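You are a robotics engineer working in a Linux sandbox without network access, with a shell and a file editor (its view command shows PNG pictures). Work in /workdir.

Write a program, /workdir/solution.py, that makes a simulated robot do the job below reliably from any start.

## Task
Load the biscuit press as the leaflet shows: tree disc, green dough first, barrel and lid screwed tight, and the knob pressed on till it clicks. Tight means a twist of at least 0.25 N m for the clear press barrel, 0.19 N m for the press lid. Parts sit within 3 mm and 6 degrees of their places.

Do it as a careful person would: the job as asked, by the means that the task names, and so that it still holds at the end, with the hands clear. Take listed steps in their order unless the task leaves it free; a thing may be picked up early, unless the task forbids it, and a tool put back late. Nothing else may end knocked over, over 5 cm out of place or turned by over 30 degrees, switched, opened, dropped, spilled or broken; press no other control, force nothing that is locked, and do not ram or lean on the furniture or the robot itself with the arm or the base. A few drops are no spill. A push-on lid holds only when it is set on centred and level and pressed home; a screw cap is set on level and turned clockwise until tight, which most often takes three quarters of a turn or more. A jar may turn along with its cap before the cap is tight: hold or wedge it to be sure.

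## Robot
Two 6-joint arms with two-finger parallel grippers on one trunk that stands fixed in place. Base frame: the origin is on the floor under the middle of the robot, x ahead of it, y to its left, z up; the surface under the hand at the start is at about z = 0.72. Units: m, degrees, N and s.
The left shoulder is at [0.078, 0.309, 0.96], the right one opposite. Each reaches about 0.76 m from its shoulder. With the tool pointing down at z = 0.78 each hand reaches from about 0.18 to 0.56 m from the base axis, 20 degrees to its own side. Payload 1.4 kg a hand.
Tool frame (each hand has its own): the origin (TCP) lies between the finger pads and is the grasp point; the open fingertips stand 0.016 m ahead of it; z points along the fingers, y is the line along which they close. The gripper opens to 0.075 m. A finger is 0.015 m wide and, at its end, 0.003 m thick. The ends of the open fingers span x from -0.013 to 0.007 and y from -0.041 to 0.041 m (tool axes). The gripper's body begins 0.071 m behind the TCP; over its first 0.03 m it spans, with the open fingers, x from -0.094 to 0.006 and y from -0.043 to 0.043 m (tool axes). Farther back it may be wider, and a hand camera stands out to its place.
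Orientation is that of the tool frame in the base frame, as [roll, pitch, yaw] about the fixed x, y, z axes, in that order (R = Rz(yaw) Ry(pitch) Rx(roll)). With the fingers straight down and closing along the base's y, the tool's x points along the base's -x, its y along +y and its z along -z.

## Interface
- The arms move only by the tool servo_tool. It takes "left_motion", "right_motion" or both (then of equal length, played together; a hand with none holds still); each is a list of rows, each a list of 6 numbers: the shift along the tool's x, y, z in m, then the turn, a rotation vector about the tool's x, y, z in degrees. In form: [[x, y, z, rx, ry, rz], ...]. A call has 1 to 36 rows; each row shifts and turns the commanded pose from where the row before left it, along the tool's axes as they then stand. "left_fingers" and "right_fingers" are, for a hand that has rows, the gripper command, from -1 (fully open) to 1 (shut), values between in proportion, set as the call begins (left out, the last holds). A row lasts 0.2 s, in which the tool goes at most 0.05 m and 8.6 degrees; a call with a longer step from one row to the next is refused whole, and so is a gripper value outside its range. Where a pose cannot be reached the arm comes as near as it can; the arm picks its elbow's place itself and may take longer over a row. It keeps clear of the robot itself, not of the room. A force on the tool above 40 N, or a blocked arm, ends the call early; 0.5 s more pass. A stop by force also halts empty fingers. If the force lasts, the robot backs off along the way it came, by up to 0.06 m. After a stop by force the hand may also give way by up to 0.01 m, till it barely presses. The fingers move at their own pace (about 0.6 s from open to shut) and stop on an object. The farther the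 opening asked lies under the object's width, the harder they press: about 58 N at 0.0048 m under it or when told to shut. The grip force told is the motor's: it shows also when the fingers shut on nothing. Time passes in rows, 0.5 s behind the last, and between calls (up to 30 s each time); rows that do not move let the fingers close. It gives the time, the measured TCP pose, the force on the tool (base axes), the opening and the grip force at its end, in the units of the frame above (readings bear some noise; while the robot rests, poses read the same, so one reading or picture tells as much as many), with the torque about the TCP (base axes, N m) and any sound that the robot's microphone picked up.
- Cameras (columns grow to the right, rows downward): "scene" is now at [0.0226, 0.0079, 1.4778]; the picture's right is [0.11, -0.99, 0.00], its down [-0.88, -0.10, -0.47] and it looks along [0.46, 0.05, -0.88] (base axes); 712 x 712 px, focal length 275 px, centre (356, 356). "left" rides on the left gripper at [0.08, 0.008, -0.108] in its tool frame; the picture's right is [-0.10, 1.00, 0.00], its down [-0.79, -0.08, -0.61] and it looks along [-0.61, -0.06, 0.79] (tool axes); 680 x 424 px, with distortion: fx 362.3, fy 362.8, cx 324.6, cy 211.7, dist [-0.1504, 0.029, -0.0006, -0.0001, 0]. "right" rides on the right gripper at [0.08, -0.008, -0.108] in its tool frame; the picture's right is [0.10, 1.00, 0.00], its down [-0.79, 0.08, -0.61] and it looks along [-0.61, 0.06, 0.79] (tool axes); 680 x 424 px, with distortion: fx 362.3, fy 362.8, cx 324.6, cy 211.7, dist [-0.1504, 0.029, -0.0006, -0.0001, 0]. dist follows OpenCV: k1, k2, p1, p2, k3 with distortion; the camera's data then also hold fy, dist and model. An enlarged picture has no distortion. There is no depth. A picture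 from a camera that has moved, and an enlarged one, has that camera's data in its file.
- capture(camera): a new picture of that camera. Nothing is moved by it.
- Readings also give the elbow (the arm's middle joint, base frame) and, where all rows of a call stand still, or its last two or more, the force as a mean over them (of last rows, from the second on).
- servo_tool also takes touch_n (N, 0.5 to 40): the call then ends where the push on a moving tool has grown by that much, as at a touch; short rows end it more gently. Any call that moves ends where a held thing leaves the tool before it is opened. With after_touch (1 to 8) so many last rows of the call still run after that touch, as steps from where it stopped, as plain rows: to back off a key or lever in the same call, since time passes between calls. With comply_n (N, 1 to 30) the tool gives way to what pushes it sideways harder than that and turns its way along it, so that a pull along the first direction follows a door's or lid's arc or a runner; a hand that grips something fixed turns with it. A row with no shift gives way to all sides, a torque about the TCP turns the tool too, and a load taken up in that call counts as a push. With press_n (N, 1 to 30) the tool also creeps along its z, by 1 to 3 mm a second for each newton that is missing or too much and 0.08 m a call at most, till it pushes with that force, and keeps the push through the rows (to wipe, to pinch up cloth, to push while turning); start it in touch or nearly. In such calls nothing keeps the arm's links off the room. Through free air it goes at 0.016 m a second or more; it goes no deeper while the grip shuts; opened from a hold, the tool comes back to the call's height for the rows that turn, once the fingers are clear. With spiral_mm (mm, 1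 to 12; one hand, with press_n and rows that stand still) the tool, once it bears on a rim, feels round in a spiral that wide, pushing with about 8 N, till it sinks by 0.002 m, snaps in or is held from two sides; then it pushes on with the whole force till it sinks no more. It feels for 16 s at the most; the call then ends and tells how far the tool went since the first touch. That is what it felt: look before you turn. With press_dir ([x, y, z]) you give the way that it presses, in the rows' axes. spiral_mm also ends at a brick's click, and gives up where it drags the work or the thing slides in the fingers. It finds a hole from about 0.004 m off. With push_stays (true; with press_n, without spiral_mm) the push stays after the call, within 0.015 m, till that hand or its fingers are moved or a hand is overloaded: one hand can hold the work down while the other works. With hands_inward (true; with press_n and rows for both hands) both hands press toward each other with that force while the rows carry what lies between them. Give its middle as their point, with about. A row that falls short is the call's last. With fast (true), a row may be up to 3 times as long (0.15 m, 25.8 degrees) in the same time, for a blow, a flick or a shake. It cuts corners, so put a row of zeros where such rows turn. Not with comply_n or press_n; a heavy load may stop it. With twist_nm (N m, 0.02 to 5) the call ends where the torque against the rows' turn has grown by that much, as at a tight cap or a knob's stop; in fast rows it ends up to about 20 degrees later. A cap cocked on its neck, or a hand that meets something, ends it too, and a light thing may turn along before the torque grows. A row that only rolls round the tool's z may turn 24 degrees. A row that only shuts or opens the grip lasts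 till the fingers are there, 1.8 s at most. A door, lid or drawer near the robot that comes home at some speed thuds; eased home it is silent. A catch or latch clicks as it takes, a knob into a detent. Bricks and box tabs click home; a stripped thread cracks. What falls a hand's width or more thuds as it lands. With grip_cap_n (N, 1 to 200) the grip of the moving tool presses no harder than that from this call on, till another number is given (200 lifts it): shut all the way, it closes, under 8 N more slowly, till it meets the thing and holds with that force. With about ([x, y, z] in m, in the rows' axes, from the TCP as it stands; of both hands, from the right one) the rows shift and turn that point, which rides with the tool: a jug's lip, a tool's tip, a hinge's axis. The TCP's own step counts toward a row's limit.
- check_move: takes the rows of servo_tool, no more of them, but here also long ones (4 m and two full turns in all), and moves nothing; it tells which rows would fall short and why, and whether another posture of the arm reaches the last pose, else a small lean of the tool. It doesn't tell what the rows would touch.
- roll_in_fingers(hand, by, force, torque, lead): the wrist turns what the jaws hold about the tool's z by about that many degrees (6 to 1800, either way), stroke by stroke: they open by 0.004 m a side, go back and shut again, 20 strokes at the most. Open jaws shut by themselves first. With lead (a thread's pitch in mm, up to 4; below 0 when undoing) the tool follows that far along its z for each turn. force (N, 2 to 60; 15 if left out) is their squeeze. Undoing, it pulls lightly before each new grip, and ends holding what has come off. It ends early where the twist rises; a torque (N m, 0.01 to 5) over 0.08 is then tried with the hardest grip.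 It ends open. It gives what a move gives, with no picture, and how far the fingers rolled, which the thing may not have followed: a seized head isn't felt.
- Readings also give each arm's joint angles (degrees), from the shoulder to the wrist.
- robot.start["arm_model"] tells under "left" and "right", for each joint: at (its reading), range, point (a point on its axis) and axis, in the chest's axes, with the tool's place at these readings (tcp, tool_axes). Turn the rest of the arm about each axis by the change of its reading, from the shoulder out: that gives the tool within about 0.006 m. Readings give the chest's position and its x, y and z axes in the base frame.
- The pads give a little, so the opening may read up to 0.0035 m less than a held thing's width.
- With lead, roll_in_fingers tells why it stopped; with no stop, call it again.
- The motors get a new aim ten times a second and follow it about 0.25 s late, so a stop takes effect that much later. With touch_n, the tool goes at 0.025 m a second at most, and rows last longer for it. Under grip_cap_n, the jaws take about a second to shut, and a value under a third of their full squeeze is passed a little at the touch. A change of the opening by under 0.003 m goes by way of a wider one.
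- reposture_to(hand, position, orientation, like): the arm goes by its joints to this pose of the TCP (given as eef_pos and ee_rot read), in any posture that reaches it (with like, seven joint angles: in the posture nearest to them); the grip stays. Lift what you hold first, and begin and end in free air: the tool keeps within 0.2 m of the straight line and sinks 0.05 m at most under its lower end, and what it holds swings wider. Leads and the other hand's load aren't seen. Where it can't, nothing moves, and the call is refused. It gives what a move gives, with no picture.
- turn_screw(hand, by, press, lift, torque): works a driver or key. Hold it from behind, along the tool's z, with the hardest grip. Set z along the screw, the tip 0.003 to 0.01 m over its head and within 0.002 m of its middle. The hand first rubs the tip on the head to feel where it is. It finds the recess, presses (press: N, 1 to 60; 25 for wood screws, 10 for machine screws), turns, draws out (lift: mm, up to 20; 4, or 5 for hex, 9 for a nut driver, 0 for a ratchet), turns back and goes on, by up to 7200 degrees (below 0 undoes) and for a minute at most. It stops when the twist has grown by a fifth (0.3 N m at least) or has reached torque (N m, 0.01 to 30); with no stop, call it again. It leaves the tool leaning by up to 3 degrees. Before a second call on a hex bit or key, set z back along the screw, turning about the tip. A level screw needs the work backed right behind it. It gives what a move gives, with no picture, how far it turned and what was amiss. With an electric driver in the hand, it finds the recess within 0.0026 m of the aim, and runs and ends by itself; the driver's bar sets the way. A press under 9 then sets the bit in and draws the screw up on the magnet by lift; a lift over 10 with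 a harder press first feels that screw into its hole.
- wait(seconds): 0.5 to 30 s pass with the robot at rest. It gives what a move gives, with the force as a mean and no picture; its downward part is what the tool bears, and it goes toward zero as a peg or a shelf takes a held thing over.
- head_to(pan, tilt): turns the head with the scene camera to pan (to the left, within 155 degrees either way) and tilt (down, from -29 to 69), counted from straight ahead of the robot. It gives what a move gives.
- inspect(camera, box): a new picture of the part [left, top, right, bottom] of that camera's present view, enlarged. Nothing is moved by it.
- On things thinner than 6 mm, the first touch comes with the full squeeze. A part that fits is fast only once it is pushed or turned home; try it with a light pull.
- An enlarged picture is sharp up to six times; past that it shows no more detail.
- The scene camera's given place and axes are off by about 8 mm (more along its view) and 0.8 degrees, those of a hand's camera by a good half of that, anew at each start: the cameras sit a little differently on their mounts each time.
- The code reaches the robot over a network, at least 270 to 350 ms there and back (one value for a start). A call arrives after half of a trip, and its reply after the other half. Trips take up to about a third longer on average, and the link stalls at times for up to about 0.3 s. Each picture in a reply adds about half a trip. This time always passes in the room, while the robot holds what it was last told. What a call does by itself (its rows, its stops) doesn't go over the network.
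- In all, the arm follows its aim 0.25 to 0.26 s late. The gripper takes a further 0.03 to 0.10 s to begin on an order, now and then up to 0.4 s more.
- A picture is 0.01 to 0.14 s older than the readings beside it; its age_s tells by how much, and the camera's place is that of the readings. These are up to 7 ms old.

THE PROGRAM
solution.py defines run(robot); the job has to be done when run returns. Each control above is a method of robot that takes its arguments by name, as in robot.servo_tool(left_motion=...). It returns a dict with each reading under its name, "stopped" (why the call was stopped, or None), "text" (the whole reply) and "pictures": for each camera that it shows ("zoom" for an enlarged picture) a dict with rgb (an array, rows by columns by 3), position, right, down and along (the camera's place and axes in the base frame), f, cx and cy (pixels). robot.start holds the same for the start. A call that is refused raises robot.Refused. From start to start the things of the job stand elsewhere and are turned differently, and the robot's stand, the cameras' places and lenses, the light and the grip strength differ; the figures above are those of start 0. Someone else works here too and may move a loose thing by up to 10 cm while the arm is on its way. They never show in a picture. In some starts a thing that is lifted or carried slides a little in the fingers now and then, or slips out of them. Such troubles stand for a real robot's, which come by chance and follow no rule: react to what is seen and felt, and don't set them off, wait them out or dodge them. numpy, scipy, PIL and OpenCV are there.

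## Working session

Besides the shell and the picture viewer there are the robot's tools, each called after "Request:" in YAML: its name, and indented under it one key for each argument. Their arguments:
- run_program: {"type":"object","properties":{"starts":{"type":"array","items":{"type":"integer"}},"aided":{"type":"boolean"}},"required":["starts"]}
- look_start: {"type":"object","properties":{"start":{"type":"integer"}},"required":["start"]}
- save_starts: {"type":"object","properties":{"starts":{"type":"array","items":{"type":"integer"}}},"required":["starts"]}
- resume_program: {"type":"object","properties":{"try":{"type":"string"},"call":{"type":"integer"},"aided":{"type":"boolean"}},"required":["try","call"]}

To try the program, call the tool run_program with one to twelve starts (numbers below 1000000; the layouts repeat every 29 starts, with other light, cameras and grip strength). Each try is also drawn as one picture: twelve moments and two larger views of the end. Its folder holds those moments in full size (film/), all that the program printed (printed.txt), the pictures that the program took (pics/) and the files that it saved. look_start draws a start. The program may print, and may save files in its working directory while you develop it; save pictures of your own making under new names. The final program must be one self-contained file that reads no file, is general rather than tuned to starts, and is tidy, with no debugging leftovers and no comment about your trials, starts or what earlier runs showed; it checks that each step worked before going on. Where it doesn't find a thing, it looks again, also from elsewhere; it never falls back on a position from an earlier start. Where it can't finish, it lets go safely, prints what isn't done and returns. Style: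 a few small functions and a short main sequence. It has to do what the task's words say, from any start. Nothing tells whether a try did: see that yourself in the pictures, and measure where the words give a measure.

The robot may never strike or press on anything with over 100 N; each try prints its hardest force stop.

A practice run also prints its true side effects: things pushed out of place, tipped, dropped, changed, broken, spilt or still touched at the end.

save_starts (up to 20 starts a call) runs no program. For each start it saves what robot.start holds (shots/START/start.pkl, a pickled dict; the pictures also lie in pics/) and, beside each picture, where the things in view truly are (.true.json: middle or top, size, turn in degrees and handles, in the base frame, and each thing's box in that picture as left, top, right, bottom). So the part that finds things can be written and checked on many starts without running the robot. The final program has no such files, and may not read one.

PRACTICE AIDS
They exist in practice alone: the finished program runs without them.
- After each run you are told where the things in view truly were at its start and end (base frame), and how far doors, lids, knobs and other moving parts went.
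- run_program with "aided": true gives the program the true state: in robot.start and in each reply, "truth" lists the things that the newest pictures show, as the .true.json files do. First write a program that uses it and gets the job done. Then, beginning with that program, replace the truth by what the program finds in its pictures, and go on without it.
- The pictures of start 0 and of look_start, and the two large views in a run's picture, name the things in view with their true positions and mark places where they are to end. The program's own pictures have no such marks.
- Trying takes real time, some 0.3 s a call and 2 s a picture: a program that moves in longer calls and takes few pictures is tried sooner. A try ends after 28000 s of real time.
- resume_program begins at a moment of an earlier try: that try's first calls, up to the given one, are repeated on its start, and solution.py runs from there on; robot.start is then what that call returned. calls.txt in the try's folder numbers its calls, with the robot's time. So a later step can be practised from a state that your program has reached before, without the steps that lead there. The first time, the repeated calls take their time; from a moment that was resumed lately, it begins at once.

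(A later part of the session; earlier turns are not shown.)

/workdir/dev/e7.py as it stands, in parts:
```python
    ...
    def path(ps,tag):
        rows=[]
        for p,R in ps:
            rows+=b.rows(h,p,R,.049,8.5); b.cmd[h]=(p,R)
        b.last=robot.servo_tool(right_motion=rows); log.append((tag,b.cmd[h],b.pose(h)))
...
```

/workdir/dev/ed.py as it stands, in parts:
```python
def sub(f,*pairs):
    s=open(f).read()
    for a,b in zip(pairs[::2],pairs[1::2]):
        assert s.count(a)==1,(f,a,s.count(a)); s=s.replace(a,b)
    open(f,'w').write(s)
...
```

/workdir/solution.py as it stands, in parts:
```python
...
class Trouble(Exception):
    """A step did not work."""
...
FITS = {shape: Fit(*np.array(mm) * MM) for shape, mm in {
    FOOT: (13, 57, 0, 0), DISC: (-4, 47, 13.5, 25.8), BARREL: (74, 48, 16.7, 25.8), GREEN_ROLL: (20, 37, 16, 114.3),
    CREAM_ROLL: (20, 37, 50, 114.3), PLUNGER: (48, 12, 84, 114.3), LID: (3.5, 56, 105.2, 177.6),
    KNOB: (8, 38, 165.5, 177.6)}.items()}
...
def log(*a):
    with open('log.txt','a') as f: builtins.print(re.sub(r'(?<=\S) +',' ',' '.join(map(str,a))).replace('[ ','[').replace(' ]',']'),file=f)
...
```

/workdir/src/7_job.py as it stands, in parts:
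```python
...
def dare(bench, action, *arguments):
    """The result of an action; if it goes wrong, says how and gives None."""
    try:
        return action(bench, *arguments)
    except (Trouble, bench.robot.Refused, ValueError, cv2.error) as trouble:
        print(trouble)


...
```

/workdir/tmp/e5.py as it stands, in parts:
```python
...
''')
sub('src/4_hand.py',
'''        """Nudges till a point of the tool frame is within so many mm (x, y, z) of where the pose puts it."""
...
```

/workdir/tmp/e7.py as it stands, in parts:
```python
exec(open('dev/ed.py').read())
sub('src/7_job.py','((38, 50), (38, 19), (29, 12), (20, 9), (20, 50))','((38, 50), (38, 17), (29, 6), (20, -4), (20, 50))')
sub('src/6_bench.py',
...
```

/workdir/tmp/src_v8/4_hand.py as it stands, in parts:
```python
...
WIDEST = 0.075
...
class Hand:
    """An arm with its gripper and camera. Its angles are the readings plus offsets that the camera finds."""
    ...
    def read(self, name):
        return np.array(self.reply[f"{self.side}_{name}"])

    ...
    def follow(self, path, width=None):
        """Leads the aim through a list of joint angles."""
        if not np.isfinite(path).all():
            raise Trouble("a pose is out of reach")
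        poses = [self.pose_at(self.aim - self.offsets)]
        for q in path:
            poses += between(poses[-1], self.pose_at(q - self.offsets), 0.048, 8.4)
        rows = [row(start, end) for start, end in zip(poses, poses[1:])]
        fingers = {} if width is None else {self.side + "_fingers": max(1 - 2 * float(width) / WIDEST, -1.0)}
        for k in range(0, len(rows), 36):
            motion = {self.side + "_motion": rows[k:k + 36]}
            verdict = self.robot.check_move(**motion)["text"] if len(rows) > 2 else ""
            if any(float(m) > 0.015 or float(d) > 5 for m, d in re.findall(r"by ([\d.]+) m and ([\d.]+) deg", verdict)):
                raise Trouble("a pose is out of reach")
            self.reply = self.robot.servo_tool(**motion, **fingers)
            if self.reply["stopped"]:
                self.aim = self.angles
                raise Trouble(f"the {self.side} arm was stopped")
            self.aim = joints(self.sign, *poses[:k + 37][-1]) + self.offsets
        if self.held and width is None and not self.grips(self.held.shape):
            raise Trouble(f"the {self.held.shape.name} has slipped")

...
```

```bash
cd /workdir; cp -r src tmp/src_v9; python3 dev/sm.py 058; grep -h DOUGH runs/058*/log.txt | awk '{print $NF}' | sort -n | tr '\n' ' '; grep -B3 '!! the .* arm was' runs/058_start214/log.txt | cut -c1-330
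```

```text
058_start147 | foo l15down | tre l15 x2 z13.3 | bar l50down | bar l15 x3 z20.9 | T z20.7 z20.9 z19.3 z17.8 z16.4 [42 55] z16.4 | gre 
   !!@252 !! the green is not where it seemed to be | gre l15 x3 z16. | plu r25down | cre r50down | cre r15 x3 z50. | plu r15 x4 z85.2 | lid r15 x9 z109.7 | T z109.8 z109.5 z108. z106.5 [29] z105.1 [59 52] z105.1 | kno r25 x4 z165.4(0.6,1.4,t0.5,m0.99) 
   !!@615 !! done real 1363 cpu 100
058_start149 | foo r15down | tre l45 x2 z13.8 | bar l15 x3 z20.9 | T z20.7 z20.9 z19.4 z18. z16.5 [35 50] z16.5 [48 57] z16.3 | gre r30 x4 z16. | cre l20 x3 z50. | plu r25 x6 z85.3 | lid r25 x12 z109.5 | T z110.1 z109.8 z108.2 z106.8 [30] z105.3 [40 63] z105.3 | kno l15 x3 z165.3 
   !!@630 !! done real 1325 cpu 73
058_start152 | foo r15down | tre r20 x2 z12.9 | bar r35down | bar r15 x4 z20.8 | T z20.6 z20.8(0.,0.1,t0.4,m0.53) z19.3 z17.8 z16.4 [67 43] z16.3(-0.,0.2,t0.3,m0.5) | gre r5 x3 z16. | cre r40 x4 z50. | plu r15 x3 z84.9 | lid r10 x7 z109.2 | T z110. z109.8 z108.2 z106.8 [28] z105.3 [56 56] z105.4 | kno r15 x4 z165.8 
   !!@573 !! done real 1350 cpu 130
058_start203 | foo r15down | tre l15 x7 z13.(0.7,-1.8,t0.5,m0.96) | bar l40down | bar l15 x3 z20.9 | T z20.6 z20.7 z19.3 z17.8 z16.4 [42 48] z16.2 | gre l40 x3 z16. | cre l15 x4 z50. | plu r15 x4 z85.2 | lid r30 x10 z109.4 | T z109.9 z109.7 z108.1 z106.6 [35] z105.2 [70 53] z105.2 | kno 
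   !!@562 !! the knob is not seen where it should be | kno l45 x10 z165.2(0.6,-1.9,t0.3,m0.9) 
   !!@631 !! done real 1376 cpu 91
058_start204 | foo l15down | tre l15 x2 z12.9 | bar 
   !!@79 !! there is no room to grip the barrel | bar r30down | bar r15 x3 z20.8 | T z20.5 z20.8 z19.3 z17.8 z16.3 [40 48] z16.1 | gre l45 x3 z16. | cre l45 x3 z50. | plu l15 x3 z84.7 | lid l15 x8 z109.4 | T z109.8 z109.5 z108.1 z106.5 z105. [47 50] z104.9 | kno r15 x4 z165.3 
   !!@575 !! done real 1245 cpu 69
058_start206 | foo l15down | tre l15 x2 z13.4 | bar l25down | bar l15 x3 z21. | T z20.8 z20.9 z19.4 z17.9 z16.5 [35 48] z16.4 [60 61] z16.4 | gre l15 x3 z16. | cre l15 x3 z50. | plu l30 x4 z84.9 | lid r15 x7 z109.6 | T z110. z109.5 z108.1 z106.7 z105.1 [38 46] z105.2 | kno r15 x4 z165.5 
   !!@573 !! done real 1335 cpu 79
058_start208 | foo l30down | tre l25 x2 z13.2(-0.1,-1.3,t0.0,m1.0) | bar r15 x3 z21. | T z20.6 z20.8 z19.4 z17.9 z16.5 [56 45] z16.4 | gre r10 x3 z16. | cre r15 x3 z50. | plu r15 x5 z85.4 | lid r15 x7 z109.4 | T z110. z109.8 z108.2 z106.9 [35] z105.4 [40 45] z105.2 | kno r15 x5 z165.6 
   !!@536 !! done real 1254 cpu 97
058_start211 | foo r15down | tre l15 x2 z12.9 | bar r15 x4 z21. | T z20.4 z20.6 z19.1 z17.7 z16.3 [60 54] z16.1 | gre l15 x3 z16. | cre l15 x3 z50. | plu l30 x3 z84.8 | lid r30 x11 z109.2 | T z109.8 z109.2 z107.6 z106.2 [28] z104.9 [46 52] z105. | kno r25 x7 z165.4 
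   !!@568 !! done real 1268 cpu 84
058_start214 | foo r20down | tre l10 x2 z13.3 | bar r15 <84:stopped in row 9 (right hand): the held thing left the tool; the commanded po> 
   !!@84 !! the right arm was stopped | bar r15 x3 z21. | T z20.8 z20.9 z19.4 z17.9 z16.4 [39 53] z16.3 | gre l35 <251:stopped in row 10 (left hand): the held thing left the tool; the commanded po> 
   !!@251 !! the left arm was stopped | gre l40down | gre l10 x3 z16. | cre l15 x3 z50. | plu r30 x4 z84.9 | lid r15 x8 z109.5 | T z109.8 z109.7 z108.2 z106.8 [28] z105.4 [50 43] z105.3 | kno r15 x3 z165.6 
   !!@600 !! done real 1290 cpu 100
058_start217 | foo l25down | tre l15 x2 z13.3 | bar r40down | bar r15 x3 z20.9 | T z20.7 z20.8 z19.3 z17.9 z16.3 [45 47] z16.4 | gre l45 x3 z16. | cre r45 x3 z50. | plu r15 x3 z85.4 | lid r15 x7 z109.3 | T z110. z109.5 z107.8 z106.4 [31] z105. [49 62] z105. | kno r20 x4 z165.4 
   !!@547 !! done real 1264 cpu 80
058_start218 | foo l10down | tre l15 x2 z13. | bar l15 x3 z20.8 | T z20.7 z21. z19.4 z18. z16.5 [60 49] z16.4 | gre l15 x3 z16. | cre l30down | cre l20 x4 z50. | plu r45down | plu r15 x4 z85.3 | lid l20 x7 z109.6 | T z110. z109.8 z108.3 z106.7 [30] z105.1 [72 58] z105.2 | kno l25 x4 z165.5(0.6,-1.3,t0.7,m0.95) 
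   !!@588 !! done real 1255 cpu 85
058_start220 | tre l15 x2 z13.3 | bar r15 x3 z21.1 | T z21. z21. z19.5 z18. z16.5 [57 50] z16.5 | gre l20 x3 z16. | cre l15 x3 z50. | plu r30 x3 z85.3 | lid r15 x7 z109.7 | T z110.2 z109.9 z108.4 z106.9 [32] z105.4 [47 50] z105.4 | kno r20 x3 z165.8 
   !!@483 !! done real 1167 cpu 90
0.82 0.86 1.0 1.06 1.07 1.11 1.19 1.21 1.21 1.26 1.27 1.27 1.3 1.31 1.31 1.32 1.33 1.41 1.44 1.44 1.51 1.75 1.85 2.11 #82 t108.4 r [442.2 -147.9 815.9] F[1 0 3] T[-0.1, 0.03, -0.01] w46.5 g60 {'right_fingers': 1.0} 
== put_in 
#84 t111.4 r [444.5 -149.2 969.8] F[1 1 2] T[-0.01, 0.02, 0.02] w0.0 g41 stopped in row 9 (right hand): the held thing left the tool; the commanded pose is now the measured one |barrel [444, -156, 769] y-77.0 t0
!! the right arm was stopped
--
#249 t339.1 l [614.7 70.3 754.6] F[0 0 0] T[-0.01, -0.05, 0.01] w34.7 g60 {'left_fingers': 1.0} |green [623, 74, 737] y-51.0 t0
== put_in 
#251 t342.1 l [567. 80. 836.6] F[-2 1 0] T[0.01, 0.0, -0.01] w0.0 g46 stopped in row 10 (left hand): the held thing left the tool; the commanded pose is now the measured one |green [587, 119, 738] y42.0 t91
!! the left arm was stopped
```

Request:
run_program:
  starts: [205,207,209,210,212,213,215,216,219,221,232,233]
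  aided: true

```text
start 205: the program ran to its end; ended at 807 s after 617 calls; force stops 0; side effects: none; picture: runs/059_start205/film.png
truly, at the start (base frame, m): biscuit press foot middle [0.473, 0.039, 0.733], turned 33.0 degrees; tree disc middle [0.508, 0.219, 0.741], turned -89.0 degrees; green dough roll middle [0.385, 0.173, 0.737], turned 141.0 degrees; cream dough roll middle [0.703, -0.068, 0.737], turned 10.0 degrees; press plunger middle [0.57, -0.088, 0.767], turned -177.0 degrees; clear press barrel middle [0.702, 0.193, 0.769], turned 52.0 degrees; press lid middle [0.531, -0.163, 0.728], turned 143.0 degrees; plunger knob middle [0.625, -0.189, 0.733], turned -12.0 degrees; star disc middle [0.51, 0.139, 0.741], turned -89.0 degrees; disc holder middle [0.508, 0.219, 0.73], turned 1.0 degrees; heart disc middle [0.506, 0.299, 0.741], turned -89.0 degrees; dough board middle [0.61, 0.21, 0.724], turned 0.0 degrees
truly, at the end (base frame, m): biscuit press foot middle [0.35, 0.003, 0.733], turned -78.0 degrees; tree disc middle [0.35, 0.002, 0.735], turned -172.0 degrees; green dough roll middle [0.35, 0.004, 0.754], turned 57.0 degrees; cream dough roll middle [0.349, 0.003, 0.788], turned 31.0 degrees; press plunger middle [0.35, 0.003, 0.852], turned 161.0 degrees; clear press barrel middle [0.35, 0.003, 0.786], turned 123.0 degrees; press lid middle [0.35, 0.003, 0.834], turned -52.0 degrees; plunger knob middle [0.35, 0.003, 0.899], turned 60.0 degrees; heart disc middle [0.506, 0.299, 0.741], turned -89.0 degrees; disc holder middle [0.508, 0.219, 0.73], turned 1.0 degrees
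done

start 207: the program ran to its end; ended at 790 s after 574 calls; force stops 0; side effects: none; picture: runs/059_start207/film.png
truly, at the start (base frame, m): biscuit press foot middle [0.48, -0.143, 0.733], turned -148.0 degrees; tree disc middle [0.66, 0.073, 0.741], turned -135.0 degrees; green dough roll middle [0.594, -0.075, 0.737], turned 109.0 degrees; cream dough roll middle [0.519, 0.049, 0.737], turned 55.0 degrees; press plunger middle [0.499, -0.264, 0.767], turned 116.0 degrees; clear press barrel middle [0.405, -0.027, 0.769], turned -84.0 degrees; press lid middle [0.463, -0.432, 0.728], turned 17.0 degrees; plunger knob middle [0.308, -0.101, 0.733], turned -43.0 degrees
truly, at the end (base frame, m): biscuit press foot middle [0.376, 0.1, 0.733], turned 140.0 degrees; green dough roll middle [0.375, 0.099, 0.754], turned 96.0 degrees; cream dough roll middle [0.378, 0.1, 0.788], turned 18.0 degrees; press plunger middle [0.377, 0.1, 0.852], turned 113.0 degrees; clear press barrel middle [0.376, 0.1, 0.786], turned -4.0 degrees; press lid middle [0.376, 0.1, 0.834], turned -136.0 degrees; plunger knob middle [0.377, 0.1, 0.899], turned -43.0 degrees
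done

start 209: the program ran to its end; ended at 794 s after 558 calls; force stops 0; side effects: none; picture: runs/059_start209/film.png
truly, at the start (base frame, m): biscuit press foot middle [0.45, -0.323, 0.733], turned -86.0 degrees; tree disc middle [0.345, 0.102, 0.741], turned -74.0 degrees; green dough roll middle [0.645, 0.095, 0.737], turned -12.0 degrees; cream dough roll middle [0.55, 0.121, 0.745], turned 132.0 degrees; press plunger middle [0.652, -0.06, 0.767], turned 3.0 degrees; clear press barrel middle [0.413, -0.13, 0.769], turned -160.0 degrees; press lid middle [0.518, -0.136, 0.728], turned 87.0 degrees; plunger knob middle [0.584, -0.286, 0.733], turned 10.0 degrees; star disc middle [0.367, 0.025, 0.741], turned -74.0 degrees; disc holder middle [0.345, 0.102, 0.73], turned 16.0 degrees; heart disc middle [0.323, 0.179, 0.741], turned -74.0 degrees; dough board middle [0.517, 0.141, 0.724], turned -7.0 degrees
truly, at the end (base frame, m): biscuit press foot middle [0.322, -0.086, 0.733], turned -90.0 degrees; tree disc middle [0.321, -0.086, 0.735], turned 173.0 degrees; green dough roll middle [0.322, -0.088, 0.754], turned -126.0 degrees; cream dough roll middle [0.323, -0.085, 0.788], turned 31.0 degrees; press plunger middle [0.322, -0.085, 0.852], turned 43.0 degrees; clear press barrel middle [0.322, -0.086, 0.786], turned -60.0 degrees; press lid middle [0.322, -0.086, 0.834], turned -100.0 degrees; plunger knob middle [0.322, -0.085, 0.899], turned 92.0 degrees; heart disc middle [0.323, 0.179, 0.741], turned -74.0 degrees
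done

start 210: the program ran to its end; ended at 734 s after 555 calls; force stops 0; side effects: none; picture: runs/059_start210/film.png
truly, at the start (base frame, m): biscuit press foot middle [0.508, -0.095, 0.733], turned -117.0 degrees; tree disc middle [0.388, 0.111, 0.741], turned -110.0 degrees; green dough roll middle [0.5, -0.206, 0.737], turned 25.0 degrees; cream dough roll middle [0.613, -0.107, 0.737], turned 169.0 degrees; press plunger middle [0.5, -0.295, 0.767], turned 157.0 degrees; clear press barrel middle [0.62, -0.47, 0.769], turned -100.0 degrees; press lid middle [0.384, -0.059, 0.728], turned -173.0 degrees; plunger knob middle [0.392, -0.437, 0.733], turned -161.0 degrees; heart disc middle [0.415, 0.186, 0.741], turned -110.0 degrees; disc holder middle [0.388, 0.111, 0.73], turned -20.0 degrees; star disc middle [0.361, 0.035, 0.741], turned -110.0 degrees; dough board middle [0.56, 0.11, 0.724], turned 0.0 degrees
truly, at the end (base frame, m): biscuit press foot middle [0.356, -0.195, 0.733], turned 134.0 degrees; tree disc middle [0.356, -0.195, 0.735], turned 119.0 degrees; green dough roll middle [0.354, -0.195, 0.754], turned -58.0 degrees; cream dough roll middle [0.357, -0.193, 0.788], turned 154.0 degrees; press plunger middle [0.357, -0.195, 0.852], turned 134.0 degrees; clear press barrel middle [0.356, -0.195, 0.786], turned 25.0 degrees; press lid middle [0.356, -0.195, 0.834], turned -22.0 degrees; plunger knob middle [0.357, -0.195, 0.899], turned -88.0 degrees; heart disc middle [0.415, 0.186, 0.741], turned -110.0 degrees
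done

start 212: the program ran to its end; ended at 722 s after 562 calls; force stops 0; side effects: none; picture: runs/059_start212/film.png
truly, at the start (base frame, m): biscuit press foot middle [0.534, -0.188, 0.733], turned 39.0 degrees; tree disc middle [0.458, 0.356, 0.741], turned -116.0 degrees; green dough roll middle [0.563, 0.013, 0.737], turned -44.0 degrees; cream dough roll middle [0.67, 0.127, 0.737], turned -10.0 degrees; press plunger middle [0.474, -0.012, 0.767], turned -88.0 degrees; clear press barrel middle [0.586, 0.144, 0.769], turned -141.0 degrees; press lid middle [0.468, 0.154, 0.728], turned 82.0 degrees; plunger knob middle [0.492, 0.079, 0.733], turned 152.0 degrees; star disc middle [0.423, 0.284, 0.741], turned -116.0 degrees; disc holder middle [0.458, 0.356, 0.73], turned -26.0 degrees; dough board middle [0.61, 0.31, 0.724], turned 0.0 degrees; heart disc middle [0.493, 0.428, 0.741], turned -116.0 degrees
truly, at the end (base frame, m): biscuit press foot middle [0.332, 0.004, 0.733], turned -23.0 degrees; tree disc middle [0.332, 0.004, 0.735], turned 51.0 degrees; green dough roll middle [0.33, 0.004, 0.754], turned -46.0 degrees; cream dough roll middle [0.332, 0.006, 0.788], turned -102.0 degrees; press plunger middle [0.332, 0.004, 0.852], turned -119.0 degrees; clear press barrel middle [0.332, 0.004, 0.786], turned -81.0 degrees; press lid middle [0.332, 0.004, 0.834], turned -168.0 degrees; plunger knob middle [0.332, 0.004, 0.899], turned 112.0 degrees; heart disc middle [0.493, 0.428, 0.741], turned -116.0 degrees; disc holder middle [0.458, 0.356, 0.73], turned -26.0 degrees; star disc middle [0.423, 0.284, 0.741], turned -116.0 degrees; dough board middle [0.61, 0.31, 0.724], turned 0.0 degrees; icing pen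 pack middle [0.5, -0.84, 0.75], turned -95.0 degrees; sprinkle tin middle [0.41, -0.88, 0.753], turned -90.0 degrees
done

start 213: the program ran to its end; ended at 727 s after 539 calls; force stops 0; side effects: none; picture: runs/059_start213/film.png
truly, at the start (base frame, m): biscuit press foot middle [0.494, -0.274, 0.733], turned 147.0 degrees; tree disc middle [0.395, 0.206, 0.741], turned -102.0 degrees; green dough roll middle [0.611, 0.163, 0.737], turned 137.0 degrees; cream dough roll middle [0.394, -0.159, 0.737], turned -83.0 degrees; press plunger middle [0.335, -0.429, 0.767], turned 162.0 degrees; clear press barrel middle [0.256, -0.338, 0.769], turned 59.0 degrees; press lid middle [0.457, -0.059, 0.728], turned -58.0 degrees; plunger knob middle [0.334, -0.03, 0.733], turned -99.0 degrees; star disc middle [0.379, 0.128, 0.741], turned -102.0 degrees; disc holder middle [0.395, 0.206, 0.73], turned -12.0 degrees; dough board middle [0.51, 0.16, 0.724], turned 0.0 degrees; heart disc middle [0.411, 0.284, 0.741], turned -102.0 degrees
truly, at the end (base frame, m): biscuit press foot middle [0.36, -0.105, 0.733], turned 163.0 degrees; tree disc middle [0.359, -0.105, 0.735], turned -145.0 degrees; cream dough roll middle [0.358, -0.105, 0.788], turned -77.0 degrees; press plunger middle [0.36, -0.105, 0.852], turned -174.0 degrees; clear press barrel middle [0.36, -0.105, 0.786], turned -179.0 degrees; press lid middle [0.36, -0.105, 0.834], turned 26.0 degrees; plunger knob middle [0.36, -0.105, 0.899], turned -107.0 degrees; heart disc middle [0.411, 0.284, 0.741], turned -102.0 degrees; disc holder middle [0.395, 0.206, 0.73], turned -12.0 degrees; star disc middle [0.379, 0.128, 0.741], turned -102.0 degrees
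done

start 215: the program ran to its end; ended at 847 s after 604 calls; force stops 0; side effects: none; picture: runs/059_start215/film.png
truly, at the start (base frame, m): biscuit press foot middle [0.519, -0.124, 0.733], turned -9.0 degrees; tree disc middle [0.417, 0.333, 0.741], turned -84.0 degrees; green dough roll middle [0.617, 0.285, 0.745], turned -98.0 degrees; cream dough roll middle [0.218, 0.162, 0.737], turned -164.0 degrees; press plunger middle [0.317, 0.193, 0.767], turned 40.0 degrees; clear press barrel middle [0.467, -0.246, 0.769], turned 32.0 degrees; press lid middle [0.523, 0.035, 0.728], turned 111.0 degrees; plunger knob middle [0.369, 0.104, 0.733], turned 15.0 degrees; star disc middle [0.425, 0.253, 0.741], turned -84.0 degrees; disc holder middle [0.417, 0.333, 0.73], turned 6.0 degrees; heart disc middle [0.409, 0.412, 0.741], turned -84.0 degrees; dough board middle [0.602, 0.285, 0.724], turned -21.0 degrees
truly, at the end (base frame, m): biscuit press foot middle [0.335, -0.053, 0.733], turned -85.0 degrees; tree disc middle [0.336, -0.053, 0.735], turned -172.0 degrees; green dough roll middle [0.335, -0.051, 0.754], turned 162.0 degrees; cream dough roll middle [0.336, -0.054, 0.788], turned 136.0 degrees; press plunger middle [0.335, -0.053, 0.852], turned -34.0 degrees; clear press barrel middle [0.335, -0.053, 0.786], turned 136.0 degrees; press lid middle [0.335, -0.053, 0.834], turned -162.0 degrees; plunger knob middle [0.335, -0.053, 0.899], turned -15.0 degrees; heart disc middle [0.409, 0.412, 0.741], turned -84.0 degrees; disc holder middle [0.417, 0.333, 0.73], turned 6.0 degrees; star disc middle [0.425, 0.253, 0.741], turned -84.0 degrees; icing pen pack middle [0.4, -0.84, 0.75], turned -95.0 degrees; dough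 board middle [0.602, 0.285, 0.724], turned -21.0 degrees; sprinkle tin middle [0.31, -0.88, 0.753], turned -90.0 degrees; ginger star pack middle [0.495, -0.845, 0.753], turned -86.0 degrees
the press lid is not where it seemed to be
done

start 216: the program ran to its end; ended at 872 s after 609 calls; force stops 0; side effects: none; picture: runs/059_start216/film.png
truly, at the start (base frame, m): biscuit press foot middle [0.408, -0.017, 0.733], turned -158.0 degrees; tree disc middle [0.335, 0.218, 0.741], turned -64.0 degrees; green dough roll middle [0.593, 0.203, 0.742], turned 1.0 degrees; cream dough roll middle [0.54, -0.038, 0.737], turned -111.0 degrees; press plunger middle [0.527, -0.168, 0.767], turned -73.0 degrees; clear press barrel middle [0.642, -0.268, 0.769], turned 179.0 degrees; press lid middle [0.238, -0.016, 0.728], turned -43.0 degrees; plunger knob middle [0.426, -0.108, 0.733], turned -98.0 degrees; star disc middle [0.369, 0.146, 0.741], turned -64.0 degrees; disc holder middle [0.335, 0.218, 0.73], turned 26.0 degrees; heart disc middle [0.3, 0.29, 0.741], turned -64.0 degrees; dough board middle [0.552, 0.163, 0.724], turned 29.0 degrees; leaflet middle [0.756, 0.016, 0.853], turned -93.0 degrees
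truly, at the end (base frame, m): biscuit press foot middle [0.38, 0.035, 0.733], turned 19.0 degrees; tree disc middle [0.38, 0.034, 0.735], turned 120.0 degrees; green dough roll middle [0.38, 0.036, 0.754], turned -124.0 degrees; cream dough roll middle [0.378, 0.035, 0.788], turned -139.0 degrees; press plunger middle [0.38, 0.035, 0.852], turned -97.0 degrees; clear press barrel middle [0.38, 0.035, 0.786], turned -153.0 degrees; press lid middle [0.38, 0.035, 0.834], turned 20.0 degrees; plunger knob middle [0.38, 0.035, 0.899], turned -79.0 degrees; heart disc middle [0.3, 0.29, 0.741], turned -64.0 degrees; disc holder middle [0.335, 0.218, 0.73], turned 26.0 degrees; star disc middle [0.369, 0.146, 0.741], turned -64.0 degrees
done

start 219: the program ran to its end; ended at 720 s after 534 calls; force stops 0; side effects: none; picture: runs/059_start219/film.png
truly, at the start (base frame, m): biscuit press foot middle [0.403, 0.056, 0.733], turned -32.0 degrees; tree disc middle [0.42, 0.419, 0.741], turned -92.0 degrees; green dough roll middle [0.52, 0.229, 0.737], turned 67.0 degrees; cream dough roll middle [0.212, 0.32, 0.737], turned -97.0 degrees; press plunger middle [0.504, -0.046, 0.767], turned 88.0 degrees; clear press barrel middle [0.336, 0.208, 0.769], turned -102.0 degrees; press lid middle [0.583, 0.131, 0.728], turned 134.0 degrees; plunger knob middle [0.439, 0.149, 0.733], turned -179.0 degrees; star disc middle [0.417, 0.339, 0.741], turned -92.0 degrees; disc holder middle [0.42, 0.419, 0.73], turned -2.0 degrees; dough board middle [0.51, 0.41, 0.724], turned 0.0 degrees; heart disc middle [0.423, 0.499, 0.741], turned -92.0 degrees
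truly, at the end (base frame, m): biscuit press foot middle [0.363, 0.026, 0.733], turned -136.0 degrees; tree disc middle [0.363, 0.025, 0.735], turned 45.0 degrees; green dough roll middle [0.363, 0.024, 0.754], turned -29.0 degrees; cream dough roll middle [0.364, 0.026, 0.788], turned 176.0 degrees; press plunger middle [0.364, 0.025, 0.852], turned 64.0 degrees; clear press barrel middle [0.363, 0.026, 0.786], turned -59.0 degrees; press lid middle [0.363, 0.026, 0.834], turned -161.0 degrees; plunger knob middle [0.364, 0.025, 0.899], turned 141.0 degrees; heart disc middle [0.421, 0.5, 0.741], turned -92.0 degrees; disc holder middle [0.418, 0.42, 0.73], turned -2.0 degrees; star disc middle [0.415, 0.34, 0.741], turned -92.0 degrees; dough board middle [0.51, 0.41, 0.724], turned 0.0 degrees; icing pen pack middle [0.4, -0.74, 0.75], turned -95.0 degrees; sprinkle tin middle [0.31, -0.78, 0.753], turned -90.0 degrees; ginger star pack middle [0.495, -0.745, 0.753], turned -86.0 degrees; red pizza box inner wall middle [0.41, -0.856, 0.741], turned to -0.0 degrees (shut 90.0, open 0.0)
truly, parts that move: red pizza box inner wall turns from 90 (shut) to 0 (open) degrees: -0 at the start, -0 to -0 on the way, -0 at the end
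done

start 221: the program ran to its end; ended at 826 s after 594 calls; force stops 0; side effects: none; picture: runs/059_start221/film.png
truly, at the start (base frame, m): biscuit press foot middle [0.498, -0.321, 0.733], turned -38.0 degrees; tree disc middle [0.334, 0.107, 0.741], turned -121.0 degrees; green dough roll middle [0.324, 0.339, 0.737], turned 20.0 degrees; cream dough roll middle [0.51, 0.028, 0.737], turned 146.0 degrees; press plunger middle [0.454, -0.13, 0.767], turned 6.0 degrees; clear press barrel middle [0.622, -0.259, 0.769], turned -165.0 degrees; press lid middle [0.34, -0.126, 0.728], turned 52.0 degrees; plunger knob middle [0.557, -0.117, 0.733], turned 29.0 degrees; star disc middle [0.293, 0.039, 0.741], turned -121.0 degrees; disc holder middle [0.334, 0.107, 0.73], turned -31.0 degrees; heart disc middle [0.376, 0.176, 0.741], turned -121.0 degrees; dough board middle [0.51, 0.21, 0.724], turned 0.0 degrees
truly, at the end (base frame, m): biscuit press foot middle [0.364, -0.056, 0.733], turned -79.0 degrees; tree disc middle [0.364, -0.057, 0.735], turned -167.0 degrees; green dough roll middle [0.365, -0.058, 0.754], turned -94.0 degrees; cream dough roll middle [0.363, -0.057, 0.788], turned 53.0 degrees; press plunger middle [0.365, -0.056, 0.852], turned -17.0 degrees; clear press barrel middle [0.364, -0.056, 0.786], turned 37.0 degrees; press lid middle [0.364, -0.056, 0.834], turned 167.0 degrees; plunger knob middle [0.365, -0.056, 0.899], turned 78.0 degrees; heart disc middle [0.374, 0.176, 0.741], turned -121.0 degrees; dough board middle [0.51, 0.21, 0.724], turned 0.0 degrees
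the green dough roll is not where it seemed to be
done

start 232: the program ran to its end; ended at 783 s after 586 calls; force stops 0; side effects: none; picture: runs/059_start232/film.png
truly, at the start (base frame, m): biscuit press foot middle [0.324, -0.14, 0.733], turned 167.0 degrees; tree disc middle [0.372, 0.242, 0.741], turned -126.0 degrees; green dough roll middle [0.544, 0.133, 0.742], turned -103.0 degrees; cream dough roll middle [0.529, 0.413, 0.737], turned -5.0 degrees; press plunger middle [0.479, -0.059, 0.767], turned 107.0 degrees; clear press barrel middle [0.653, 0.164, 0.769], turned -2.0 degrees; press lid middle [0.633, -0.205, 0.728], turned -23.0 degrees; plunger knob middle [0.693, 0.071, 0.733], turned 35.0 degrees; heart disc middle [0.419, 0.307, 0.741], turned -126.0 degrees; disc holder middle [0.372, 0.242, 0.73], turned -36.0 degrees; star disc middle [0.325, 0.177, 0.741], turned -126.0 degrees; dough board middle [0.556, 0.231, 0.724], turned 3.0 degrees
truly, at the end (base frame, m): biscuit press foot middle [0.342, 0.016, 0.733], turned 71.0 degrees; tree disc middle [0.341, 0.017, 0.735], turned 56.0 degrees; green dough roll middle [0.34, 0.015, 0.754], turned -150.0 degrees; cream dough roll middle [0.342, 0.015, 0.788], turned -102.0 degrees; press plunger middle [0.341, 0.016, 0.852], turned 95.0 degrees; clear press barrel middle [0.342, 0.016, 0.786], turned 9.0 degrees; press lid middle [0.342, 0.016, 0.834], turned 177.0 degrees; plunger knob middle [0.341, 0.016, 0.899], turned 15.0 degrees; heart disc middle [0.419, 0.307, 0.741], turned -126.0 degrees; disc holder middle [0.372, 0.242, 0.73], turned -36.0 degrees; star disc middle [0.325, 0.177, 0.741], turned -126.0 degrees; dough board middle [0.556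, 0.231, 0.724], turned 3.0 degrees
the cream dough roll is not seen where it should be
done

start 233: the program ran to its end; ended at 798 s after 588 calls; force stops 0; side effects: none; picture: runs/059_start233/film.png
truly, at the start (base frame, m): biscuit press foot middle [0.413, 0.009, 0.733], turned -49.0 degrees; tree disc middle [0.365, 0.343, 0.741], turned -101.0 degrees; green dough roll middle [0.68, 0.175, 0.737], turned -79.0 degrees; press plunger middle [0.506, 0.097, 0.767], turned 123.0 degrees; clear press barrel middle [0.536, -0.056, 0.769], turned -134.0 degrees; press lid middle [0.47, 0.177, 0.728], turned 81.0 degrees; plunger knob middle [0.274, -0.21, 0.733], turned 170.0 degrees; star disc middle [0.349, 0.265, 0.741], turned -101.0 degrees; disc holder middle [0.365, 0.343, 0.73], turned -11.0 degrees; heart disc middle [0.381, 0.422, 0.741], turned -101.0 degrees; dough board middle [0.56, 0.31, 0.724], turned 0.0 degrees
truly, at the end (base frame, m): biscuit press foot middle [0.337, 0.005, 0.733], turned -167.0 degrees; tree disc middle [0.338, 0.005, 0.735], turned 42.0 degrees; green dough roll middle [0.338, 0.005, 0.754], turned 175.0 degrees; cream dough roll middle [0.337, 0.007, 0.788], turned -130.0 degrees; press plunger middle [0.337, 0.005, 0.852], turned 17.0 degrees; clear press barrel middle [0.337, 0.005, 0.786], turned -78.0 degrees; press lid middle [0.337, 0.005, 0.834], turned 154.0 degrees; plunger knob middle [0.337, 0.005, 0.899], turned 111.0 degrees; heart disc middle [0.381, 0.422, 0.741], turned -101.0 degrees; disc holder middle [0.365, 0.343, 0.73], turned -11.0 degrees; star disc middle [0.349, 0.265, 0.741], turned -101.0 degrees; dough board middle [0.56, 0.31, 0.724], turned 0.0 degrees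; icing pen pack middle [0.45, -0.84, 0.75], turned -95.0 degrees; sprinkle tin middle [0.36, -0.88, 0.753], turned -90.0 degrees
the right arm was stopped
done
```

```bash
cd /workdir; for r in 059_start215 059_start221 059_start232 059_start233 058_start147; do echo == $r; grep -B4 '!! the' runs/$r/log.txt | sed "s/ T\[[^]]*\]//" | cut -c1-200; done; python3 dev/sm.py 059 | grep -o '\(tre\|kno\|lid\|plu\|bar\) [lr][0-9]* x[0-9]*' | awk '{print $1,$3}' | sort | uniq -c | tr '\n' ';'; python3 dev/sm.py 059 | grep -o '\[[0-9]* [0-9]*\]' | tr '\n' ' '
```

```text
== 059_start215
#382 t539.4 r [528.1 37. 800.2] F[-4 -2 0] w75.0 g0 {'right_fingers': -1.0} |lid [462, 26, 729] y110.0 t1
#383 inspect |lid [428, 20, 728] y110.0 t0
   see@383 lid [524.9 65.1 766.2] a[6.3 -9.4] m0.41 d [4. 19. 41.9]
   see@383 lid [516. 59.8 785.] a[-2.3 0.4] m0.50 d [-8.9 -5.3 18.8]
!! the press lid is not where it seemed to be
== 059_start221
#253 inspect |green [388, 380, 737] y18.0 t0
   see@253 green dough roll [346.2 338.3 757.] a[-4.6 5.2] m0.57 d [21.4 6.7 36.7]
   LIKE green dough roll [346.2 338.3 757.] a[-4.6 5.2] m0.57 0.5 -> green dough roll [358.2 342.6 755.3] a[18.9 -26.4] m0.62 0.57
   see@253 green dough roll [366.9 349.6 742.] a[13.3 -25.6] m0.61 d [8.7 7. -13.2]
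!! the green dough roll is not where it seemed to be
== 059_start232
   drift [-1. 2.4 1.3] -> [-8.4 -0.2 -0.7] offs [0. 0. 0. 1.9 1. 5.1]
   GRIP l 15 s57
#287 t385.8 l [525.8 415.3 785.8] F[3 1 1] w66.8 g0 |cream [553, 352, 737] y-6.0 t0
   see@288 cream dough roll [525.8 393.3 744.7] a[-0.9 -4.5] m0.22 d [3.7 -20.2 25.4]
!! the cream dough roll is not seen where it should be
== 059_start233
#537 t721.2 r [273. -219.8 740.7] F[1 0 1] w68.0 g0 
#538 t722.5 r [272.4 -219.9 739.9] F[0 0 3] w36.0 g59 {'right_fingers': 1.0} |knob [273, -210, 733] y170.0 t0
== put_in 
#540 t725.6 r [312.7 -192.1 820.3] F[0 1 1] w0.0 g45 stopped in row 10 (right hand): the held thing left the tool; the commanded pose is now the measured one |knob [270, -212, 733] y171.0 t0
!! the right arm was stopped
== 058_start147
#252 inspect |green [349, 214, 737] y141.0 t0
   see@252 green dough roll [385.9 177.8 708.5] a[-10.5 -13.1] m0.50 d [-17. -4.6 -11.4]
   LIKE green dough roll [385.9 177.8 708.5] a[-10.5 -13.1] m0.50 0.27 -> green dough roll [361.4 220.1 715.7] a[3.9 -0.8] m1.00 0.85
   see@252 green dough roll [360.9 219.6 716.3] a[2.7 -0.3] m0.98 d [-0.5 -0.5 0.6]
!! the green dough roll is not where it seemed to be
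      9 bar x3;      2 bar x4;      1 bar x5;      3 kno x3;      8 kno x4;      1 lid x14;      7 lid x7;      2 lid x8;      2 lid x9;      1 plu x10;      4 plu x3;      2 plu x4;      4 plu x5;      1 plu x7;      5 tre x2;      4 tre x3;      3 tre x4;[65 49] [58 56] [42 46] [60 52] [58 59] [56 54] [47 64] [51 45] [46 44] [42 54] [69 51] [54 69] [71 60] [37 52] [49 45] [41 54] [40 45] [34 47] [39 42] [59 48] [52 48] [42 50] [60 58] [53 52] 
```

```bash
cd /workdir && cat src/1_geometry.py; cat dev/t52.py; cat dev/xdrop2.py
```

```text
"""Loads the biscuit press: tree disc, barrel, green dough, cream dough, plunger, lid, knob.

All parts are solids of revolution. They are found by fitting their outlines to enlarged pictures: first
from the head, then from the hand, which sees the part it holds and the place it goes to in one picture.
Lengths are in m and angles in degrees; a pose is a pair (position, rotation matrix) in the base frame.
"""
import re
from collections import namedtuple
from contextlib import suppress

import cv2
import numpy as np
from scipy.spatial.transform import Rotation

TABLE = 0.72
UP = np.array([0.0, 0.0, 1.0])
MM = 0.001


class Trouble(Exception):
    """A step did not work."""


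# ---------------------------------------------------------------- geometry

def norm(v):
    return np.linalg.norm(v, axis=-1)


def unit(v):
    return v / np.maximum(norm(v), 1e-12)[..., None]


def turn(vector):
    """The rotation matrix for a rotation vector; turn_of is its inverse."""
    return Rotation.from_rotvec(np.array(vector, float), degrees=True).as_matrix()


def turn_of(R):
    return Rotation.from_matrix(R).as_rotvec(degrees=True)


def angle(a, b):
    return np.degrees(np.arctan2(norm(np.cross(a, b)), a @ b))


def swing(a, b):
    """The smallest rotation that takes direction a to direction b."""
    return turn(unit(np.cross(a, b) + [1e-12, 0, 0]) * angle(a, b))


def flat(v):
    return v * [1, 1, 0]


def heading(v):
    return np.degrees(np.arctan2(v[1], v[0]))


def facing(yaw, lean=0.0):
    """The tool pointing down with its jaws level, then leaning so that it points toward yaw."""
    return turn([0, 0, yaw]) @ turn([0, 180 - lean, 0])


def chain(outer, inner):
    """The pose that inner has when it is counted from outer."""
    return outer[0] + outer[1] @ inner[0], outer[1] @ inner[1]


def camera_pose(picture):
    axes = np.array([picture["right"], picture["down"], picture["along"]]).T
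    return np.array(picture["position"]), Rotation.from_matrix(axes).as_matrix()


def row(start, end):
    """The row of servo_tool that leads from one pose to another."""
    return np.r_[(end[0] - start[0]) @ start[1], turn_of(start[1].T @ end[1])].round(7).tolist()


def between(start, end, step, degrees=8.0):
    """Evenly spaced poses after start, up to end."""
    shift, twist = end[0] - start[0], turn_of(start[1].T @ end[1])
    n = int(np.ceil(max(norm(shift) / step, norm(twist) / degrees, 1)))
    return [(start[0] + shift * k / n, start[1] @ turn(twist * k / n)) for k in range(1, n + 1)]


def grid(spans, steps):
    """Points from -span to span along each axis."""
    axes = [np.arange(-int(span / step), int(span / step) + 1) * step for span, step in zip(spans, steps)]
    return np.stack(np.meshgrid(*axes), -1).reshape(-1, len(axes))


# offline: planning after a fall. args: part, k0, kstep
exec(open('/workdir/dev/fake.py').read())
def fetch(bench,grip,goals):
    global o,flip; s=goals[0].shape; part=bench.parts[s]
    if flip and s is BARREL and part.axis[2]>.9: flip=False; bench.parts[s]=part.reversed; o+=' !'; raise Trouble('')
    o+=f" {'' if s is S else s.name.split()[-1][:3]+':'}{grip.hand.side[0]}{angle(grip.held.axis,-UP):.0f}"
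    grip.hand.held=grip.held; del bench.parts[s]
travel=check_load=Hand.nudge=Hand.look=Bench.park=lambda *a,**k:None
def let_go(h): h.held=None
def put_in(b,h): return True
def survey(b,n): b.needed=n
def dare(bench, action, *a):
    try: return action(bench,*a)
    except Trouble as t:
        if 'room' in str(t): raise
Bench.survey=survey; FR.Refused=KeyboardInterrupt
S=NAMES[sys.argv[1]]; runs={}
for d in sorted(glob.glob('runs/04[269]_*')): runs[int(d.split('start')[1])%29]=d
tot=[]
for k in sorted(runs)[int(sys.argv[2])::int(sys.argv[3])]:
    t=open(runs[k]+'/log.txt').read(); i=t.rfind('== fetch '+S.name)
    if i<0: continue
    n=int(re.findall(r'survey@(\d+)',t[:i])[-1]); rng=np.random.default_rng(k); line=''
    for rep in range(int(sys.argv[4])):
        L=list(FITS); b,v=fake(runs[k][5:],n,L[1:L.index(S)],S); posts=b.posts(S)
        while True:
            w=rng.random(); p=flat(b.parts[S].base*w+b.press.base*(1-w)+rng.normal(0,.04,3))+UP*TABLE
            body=resting(S,turn(UP*rng.uniform(0,360))@turn([0,TILTS[S][-1 if S in ROLLS else rep%len(TILTS[S])],0])@UP).carried((p,np.eye(3))); B=balls_of(body)
            if (norm(B[:,None,:2]-posts[:,:2])-posts[:,3]-B[:,3:]).min()>0 and p[0]>.24: break
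        b.parts[S]=body; flip=True; o=''
        try: ok=persist(b,load,S)
        except Trouble: ok=False
        tot.append(ok); line+=f' |{o[:60]}'+('' if ok else f' FAIL{(p[:2]*100).round()}y{heading(body.axis):.0f}')
    print(k,line,flush=True)
print(sum(tot),len(tot))

def upright(bench,shape):
    if bench.holder: return set_down(bench,bench.holder)
    if shape not in bench.parts: raise Trouble('not found')
    log('   PART',sb(bench.parts[shape]),SPY.truth[pk(bench.parts[shape])[0]])
    if bench.parts[shape].axis[2]>.98: return True
    move(bench,shape)
def drop(bench,shape):
    goal=on_axis(bench.press,shape,FITS[shape].mouth) if shape is not FOOT else Body(FOOT,bench.free_spots(FOOT,None)[0])
    grip=best_grip(bench,bench.hands,[goal])
    if grip.score<0:
        move(bench,shape); return False
    fetch(bench,grip,[goal]); hand=grip.hand
    rng=np.random.default_rng(SPY.n); p,R=hand.pose
    hand.nudge((p+UP*.05,R),.02)
    pose=p+UP*rng.uniform(.07,.12)+unit(flat(goal.base-p))*rng.uniform(0,.04),turn(np.r_[rng.normal(0,9,2),0])@R
    hand.nudge(hand.pose_at(raised(hand,pose,0)),.02); hand.fingers(WIDEST); log('== DROPPED',shape.name)
    return True
def persist(bench, step, shape, n=5):
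    for attempt in range(n):
        for hand in bench.hands: hand.failed = hand.failed + hand.bound if attempt else []
        try:
            bench.survey(shape)
            if step(bench, shape): return True
        except (Trouble, bench.robot.Refused) as trouble:
            print(f"{step.__name__} {shape.name}: {trouble}")
            if 'not found' in str(trouble): break
    return False
def _run(robot):
    bench=Bench(robot); persist(bench,drop,FOOT); log('!! RESULT foot',persist(bench,upright,FOOT,2)); persist(bench,set_out,FOOT,2)
    rng=np.random.default_rng(int(abs(robot.start['left_eef_pos'][0])*1e4))
    S=[BARREL,GREEN_ROLL,PLUNGER,LID,KNOB,CREAM_ROLL]
    if persist(bench,drop,DISC): log('!! RESULT disc',bool(persist(bench,load,DISC)))
    for i in (2,):
        if persist(bench,drop,S[i]): log('!! RESULT',S[i].name,persist(bench,upright,S[i]))
```

```bash
cd /workdir && for f in $(grep -l 'left the tool' runs/0[3-5]*/log.txt); do d=$(dirname $f); echo -n "${d#runs/} [$(tail -n 3 $d/printed.txt | tail -n 1 | cut -c1-20)] "; grep 'left the tool' $f | sed 's/ F\[.*stopped in/ /; s/(.*measured one//' | cut -c1-130 | tr '\n' ';'; echo; done
```

```text
033_start2 [<run_path>.Trouble: ] #115 t202.6 l [337.8 327.9 993.]  row 12  |barrel [235, 312, 744] y-95.0 t90;
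034_start4 [done] #364 t501.9 r [453.3 -239.8 877.1]  row 13  |lid [445, -315, 728] y35.0 t0;
035_start7 [not done: load press] #343 t469.6 r [473.6 -293.3 873.6]  row 9  |plunger [420, -280, 732] y49.0 t100;
036_start2 [drop green dough rol] #159 t291.3 l [382.6 219.3 813.9]  row 11  |green [364, 194, 737] y124.0 t0;
042_start15 [done] #553 t756.1 l [542.7 119.4 864.4]  row 9  |knob [593, 185, 733] y-39.0 t0;
043_start44 [upright press plunge] #24 t37.1 l [477.9 140.4 884.6]  row 8  |foot [478, 152, 733] y-150.0 t0;#632 t988.9 l [336.9 -105.3 882.8]  row 8  |plunger [335, -88, 732] y45.0 t100;
045_start33 [upright press plunge] #185 t264.7 r [381.8 -404.7 848.9]  row 9  |plunger [390, -415, 732] y8.0 t100;
046_start58 [done] #24 t38.8 r [332.2 -110.9 833.3]  row 9  |foot [310, -127, 733] y164.0 t0;
046_start59 [done] #385 t545.3 l [404.8 110. 921.9]  row 15  |lid [430, 142, 728] y71.0 t0;
046_start60 [done] #21 t33.4 l [429.7 30.2 828.7]  row 10  |foot [460, 29, 733] y30.0 t0;#386 t552.6 r [371.8 -76.6 901.]  row 10  |plunger [318, -206, 732] y-11.0 t100;
046_start69 [done] #70 t105.0 l [336. -51.7 772.1]  row 2  |tree [335, -43, 735] y-121.0 t0;
047_start93 [out of time] #34 t50.4 r [482.6 -288.4 922.8]  row 10  |foot [482, -291, 733] y-83.0 t0;
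049_start128 [not done: load cream] #35 t61.3 r [481.5 -41.6 851.4]  row 9  |foot [499, -55, 733] y-7.0 t0;
049_start131 [done] #317 t462.6 r [423.3 71.2 930.1]  row 9  |cream [417, 57, 737] y-142.0 t0;
049_start132 [done] #80 t136.6 l [347.2 167.3 993.3]  row 13  |tree [331, -7, 735] y144.0 t0 |barrel [402, 89, 744] y-175.0 t90;
049_start134 [done] #105 t164.3 r [395.3 -276.4 998.8]  row 10  |barrel [394, -279, 769] y-152.0 t0;
056_start146 [the right arm was st] #164 t274.6 r [383.4 -316.8 895.5]  row 9  |barrel [370, -305, 744] y-27.0 t90;
056_start151 [the press barrel is ] #208 t327.1 r [370.5 -338.5 885.2]  row 9  |barrel [367, -371, 744] y179.0 t90;
056_start159 [the right arm was st] #95 t130.9 r [635.1 -192.5 862.6]  row 8  |barrel [645, -183, 769] y157.0 t0;#232 t331.6 r [383.4 -464.6 907.2]  row 10  |barrel [384, -460, 744] y154.0 t90;
058_start214 [done] #84 t111.4 r [444.5 -149.2 969.8]  row 9  |barrel [444, -156, 769] y-77.0 t0;#251 t342.1 l [567. 80. 836.6]  row 10  |green [587, 119, 738] y42.0 t91;
059_start233 [done] #540 t725.6 r [312.7 -192.1 820.3]  row 10  |knob [270, -212, 733] y171.0 t0;
```

View /workdir/runs/059_start232/film.png

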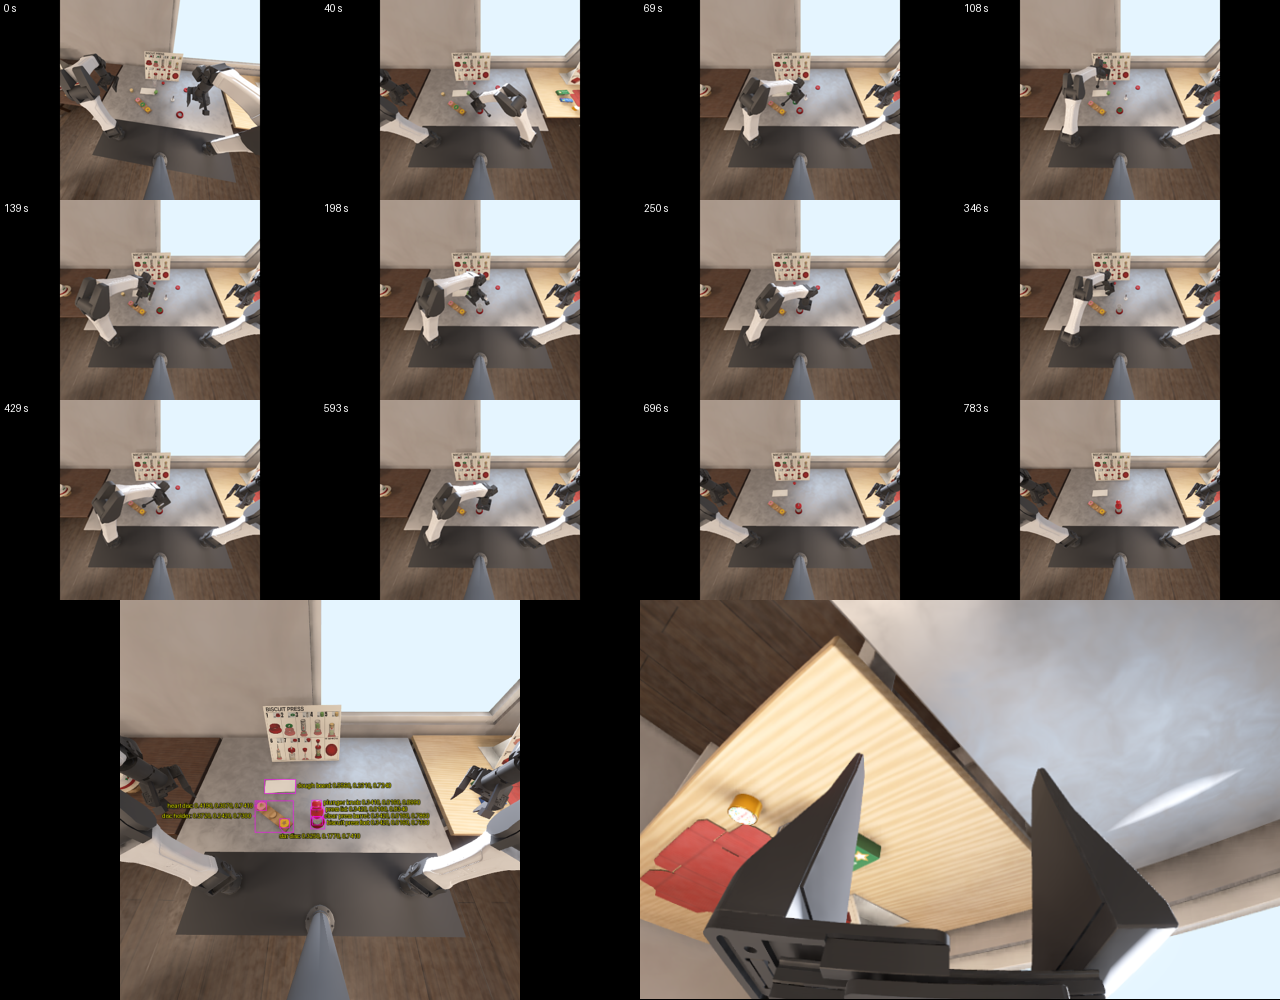

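```bash
cd /workdir && cat > tmp/e.py <<'E'
exec(open('dev/ed.py').read())
sub('src/7_job.py','ValueError, cv2.error) as','ValueError, LookupError, cv2.error) as')
sub('src/4_hand.py','''raise Trouble(f"the {self.side} arm was stopped")''','''raise Trouble(self.reply["stopped"])''')
E
python3 tmp/e.py
cat > dev/xdrop4.py <<'E'

_follow=Hand.follow; DROPS=None
def follow(self,path,width=None):
    global DROPS,RNG
    if DROPS is None:
        RNG=np.random.default_rng(int(SPY.start['pictures']['scene']['rgb'].sum())); S=list(FITS)
        DROPS=[S[i] for i in RNG.choice([1,3,4,5,6,7],3,replace=False)]
    if self.held and self.held.shape in DROPS and len(path)>9 and width is None:
        DROPS.remove(self.held.shape); k=int(RNG.integers(6,min(14,len(path))))
        _follow(self,list(path[:k])+[path[k]+np.r_[0,0,0,RNG.normal(0,6,3)]])
        _follow(self,[self.aim],WIDEST); log('== DROPPED',self.held.shape.name); _follow(self,[self.aim],0)
        raise Trouble('DROPPED '+self.held.shape.name)
    return _follow(self,path,width)
Hand.follow=follow
E
sh mk.sh dev/xdrop4.py; echo "LIMIT=3000" >> solution.py; python3 -c "import solution"
```

```text
(no output)
```

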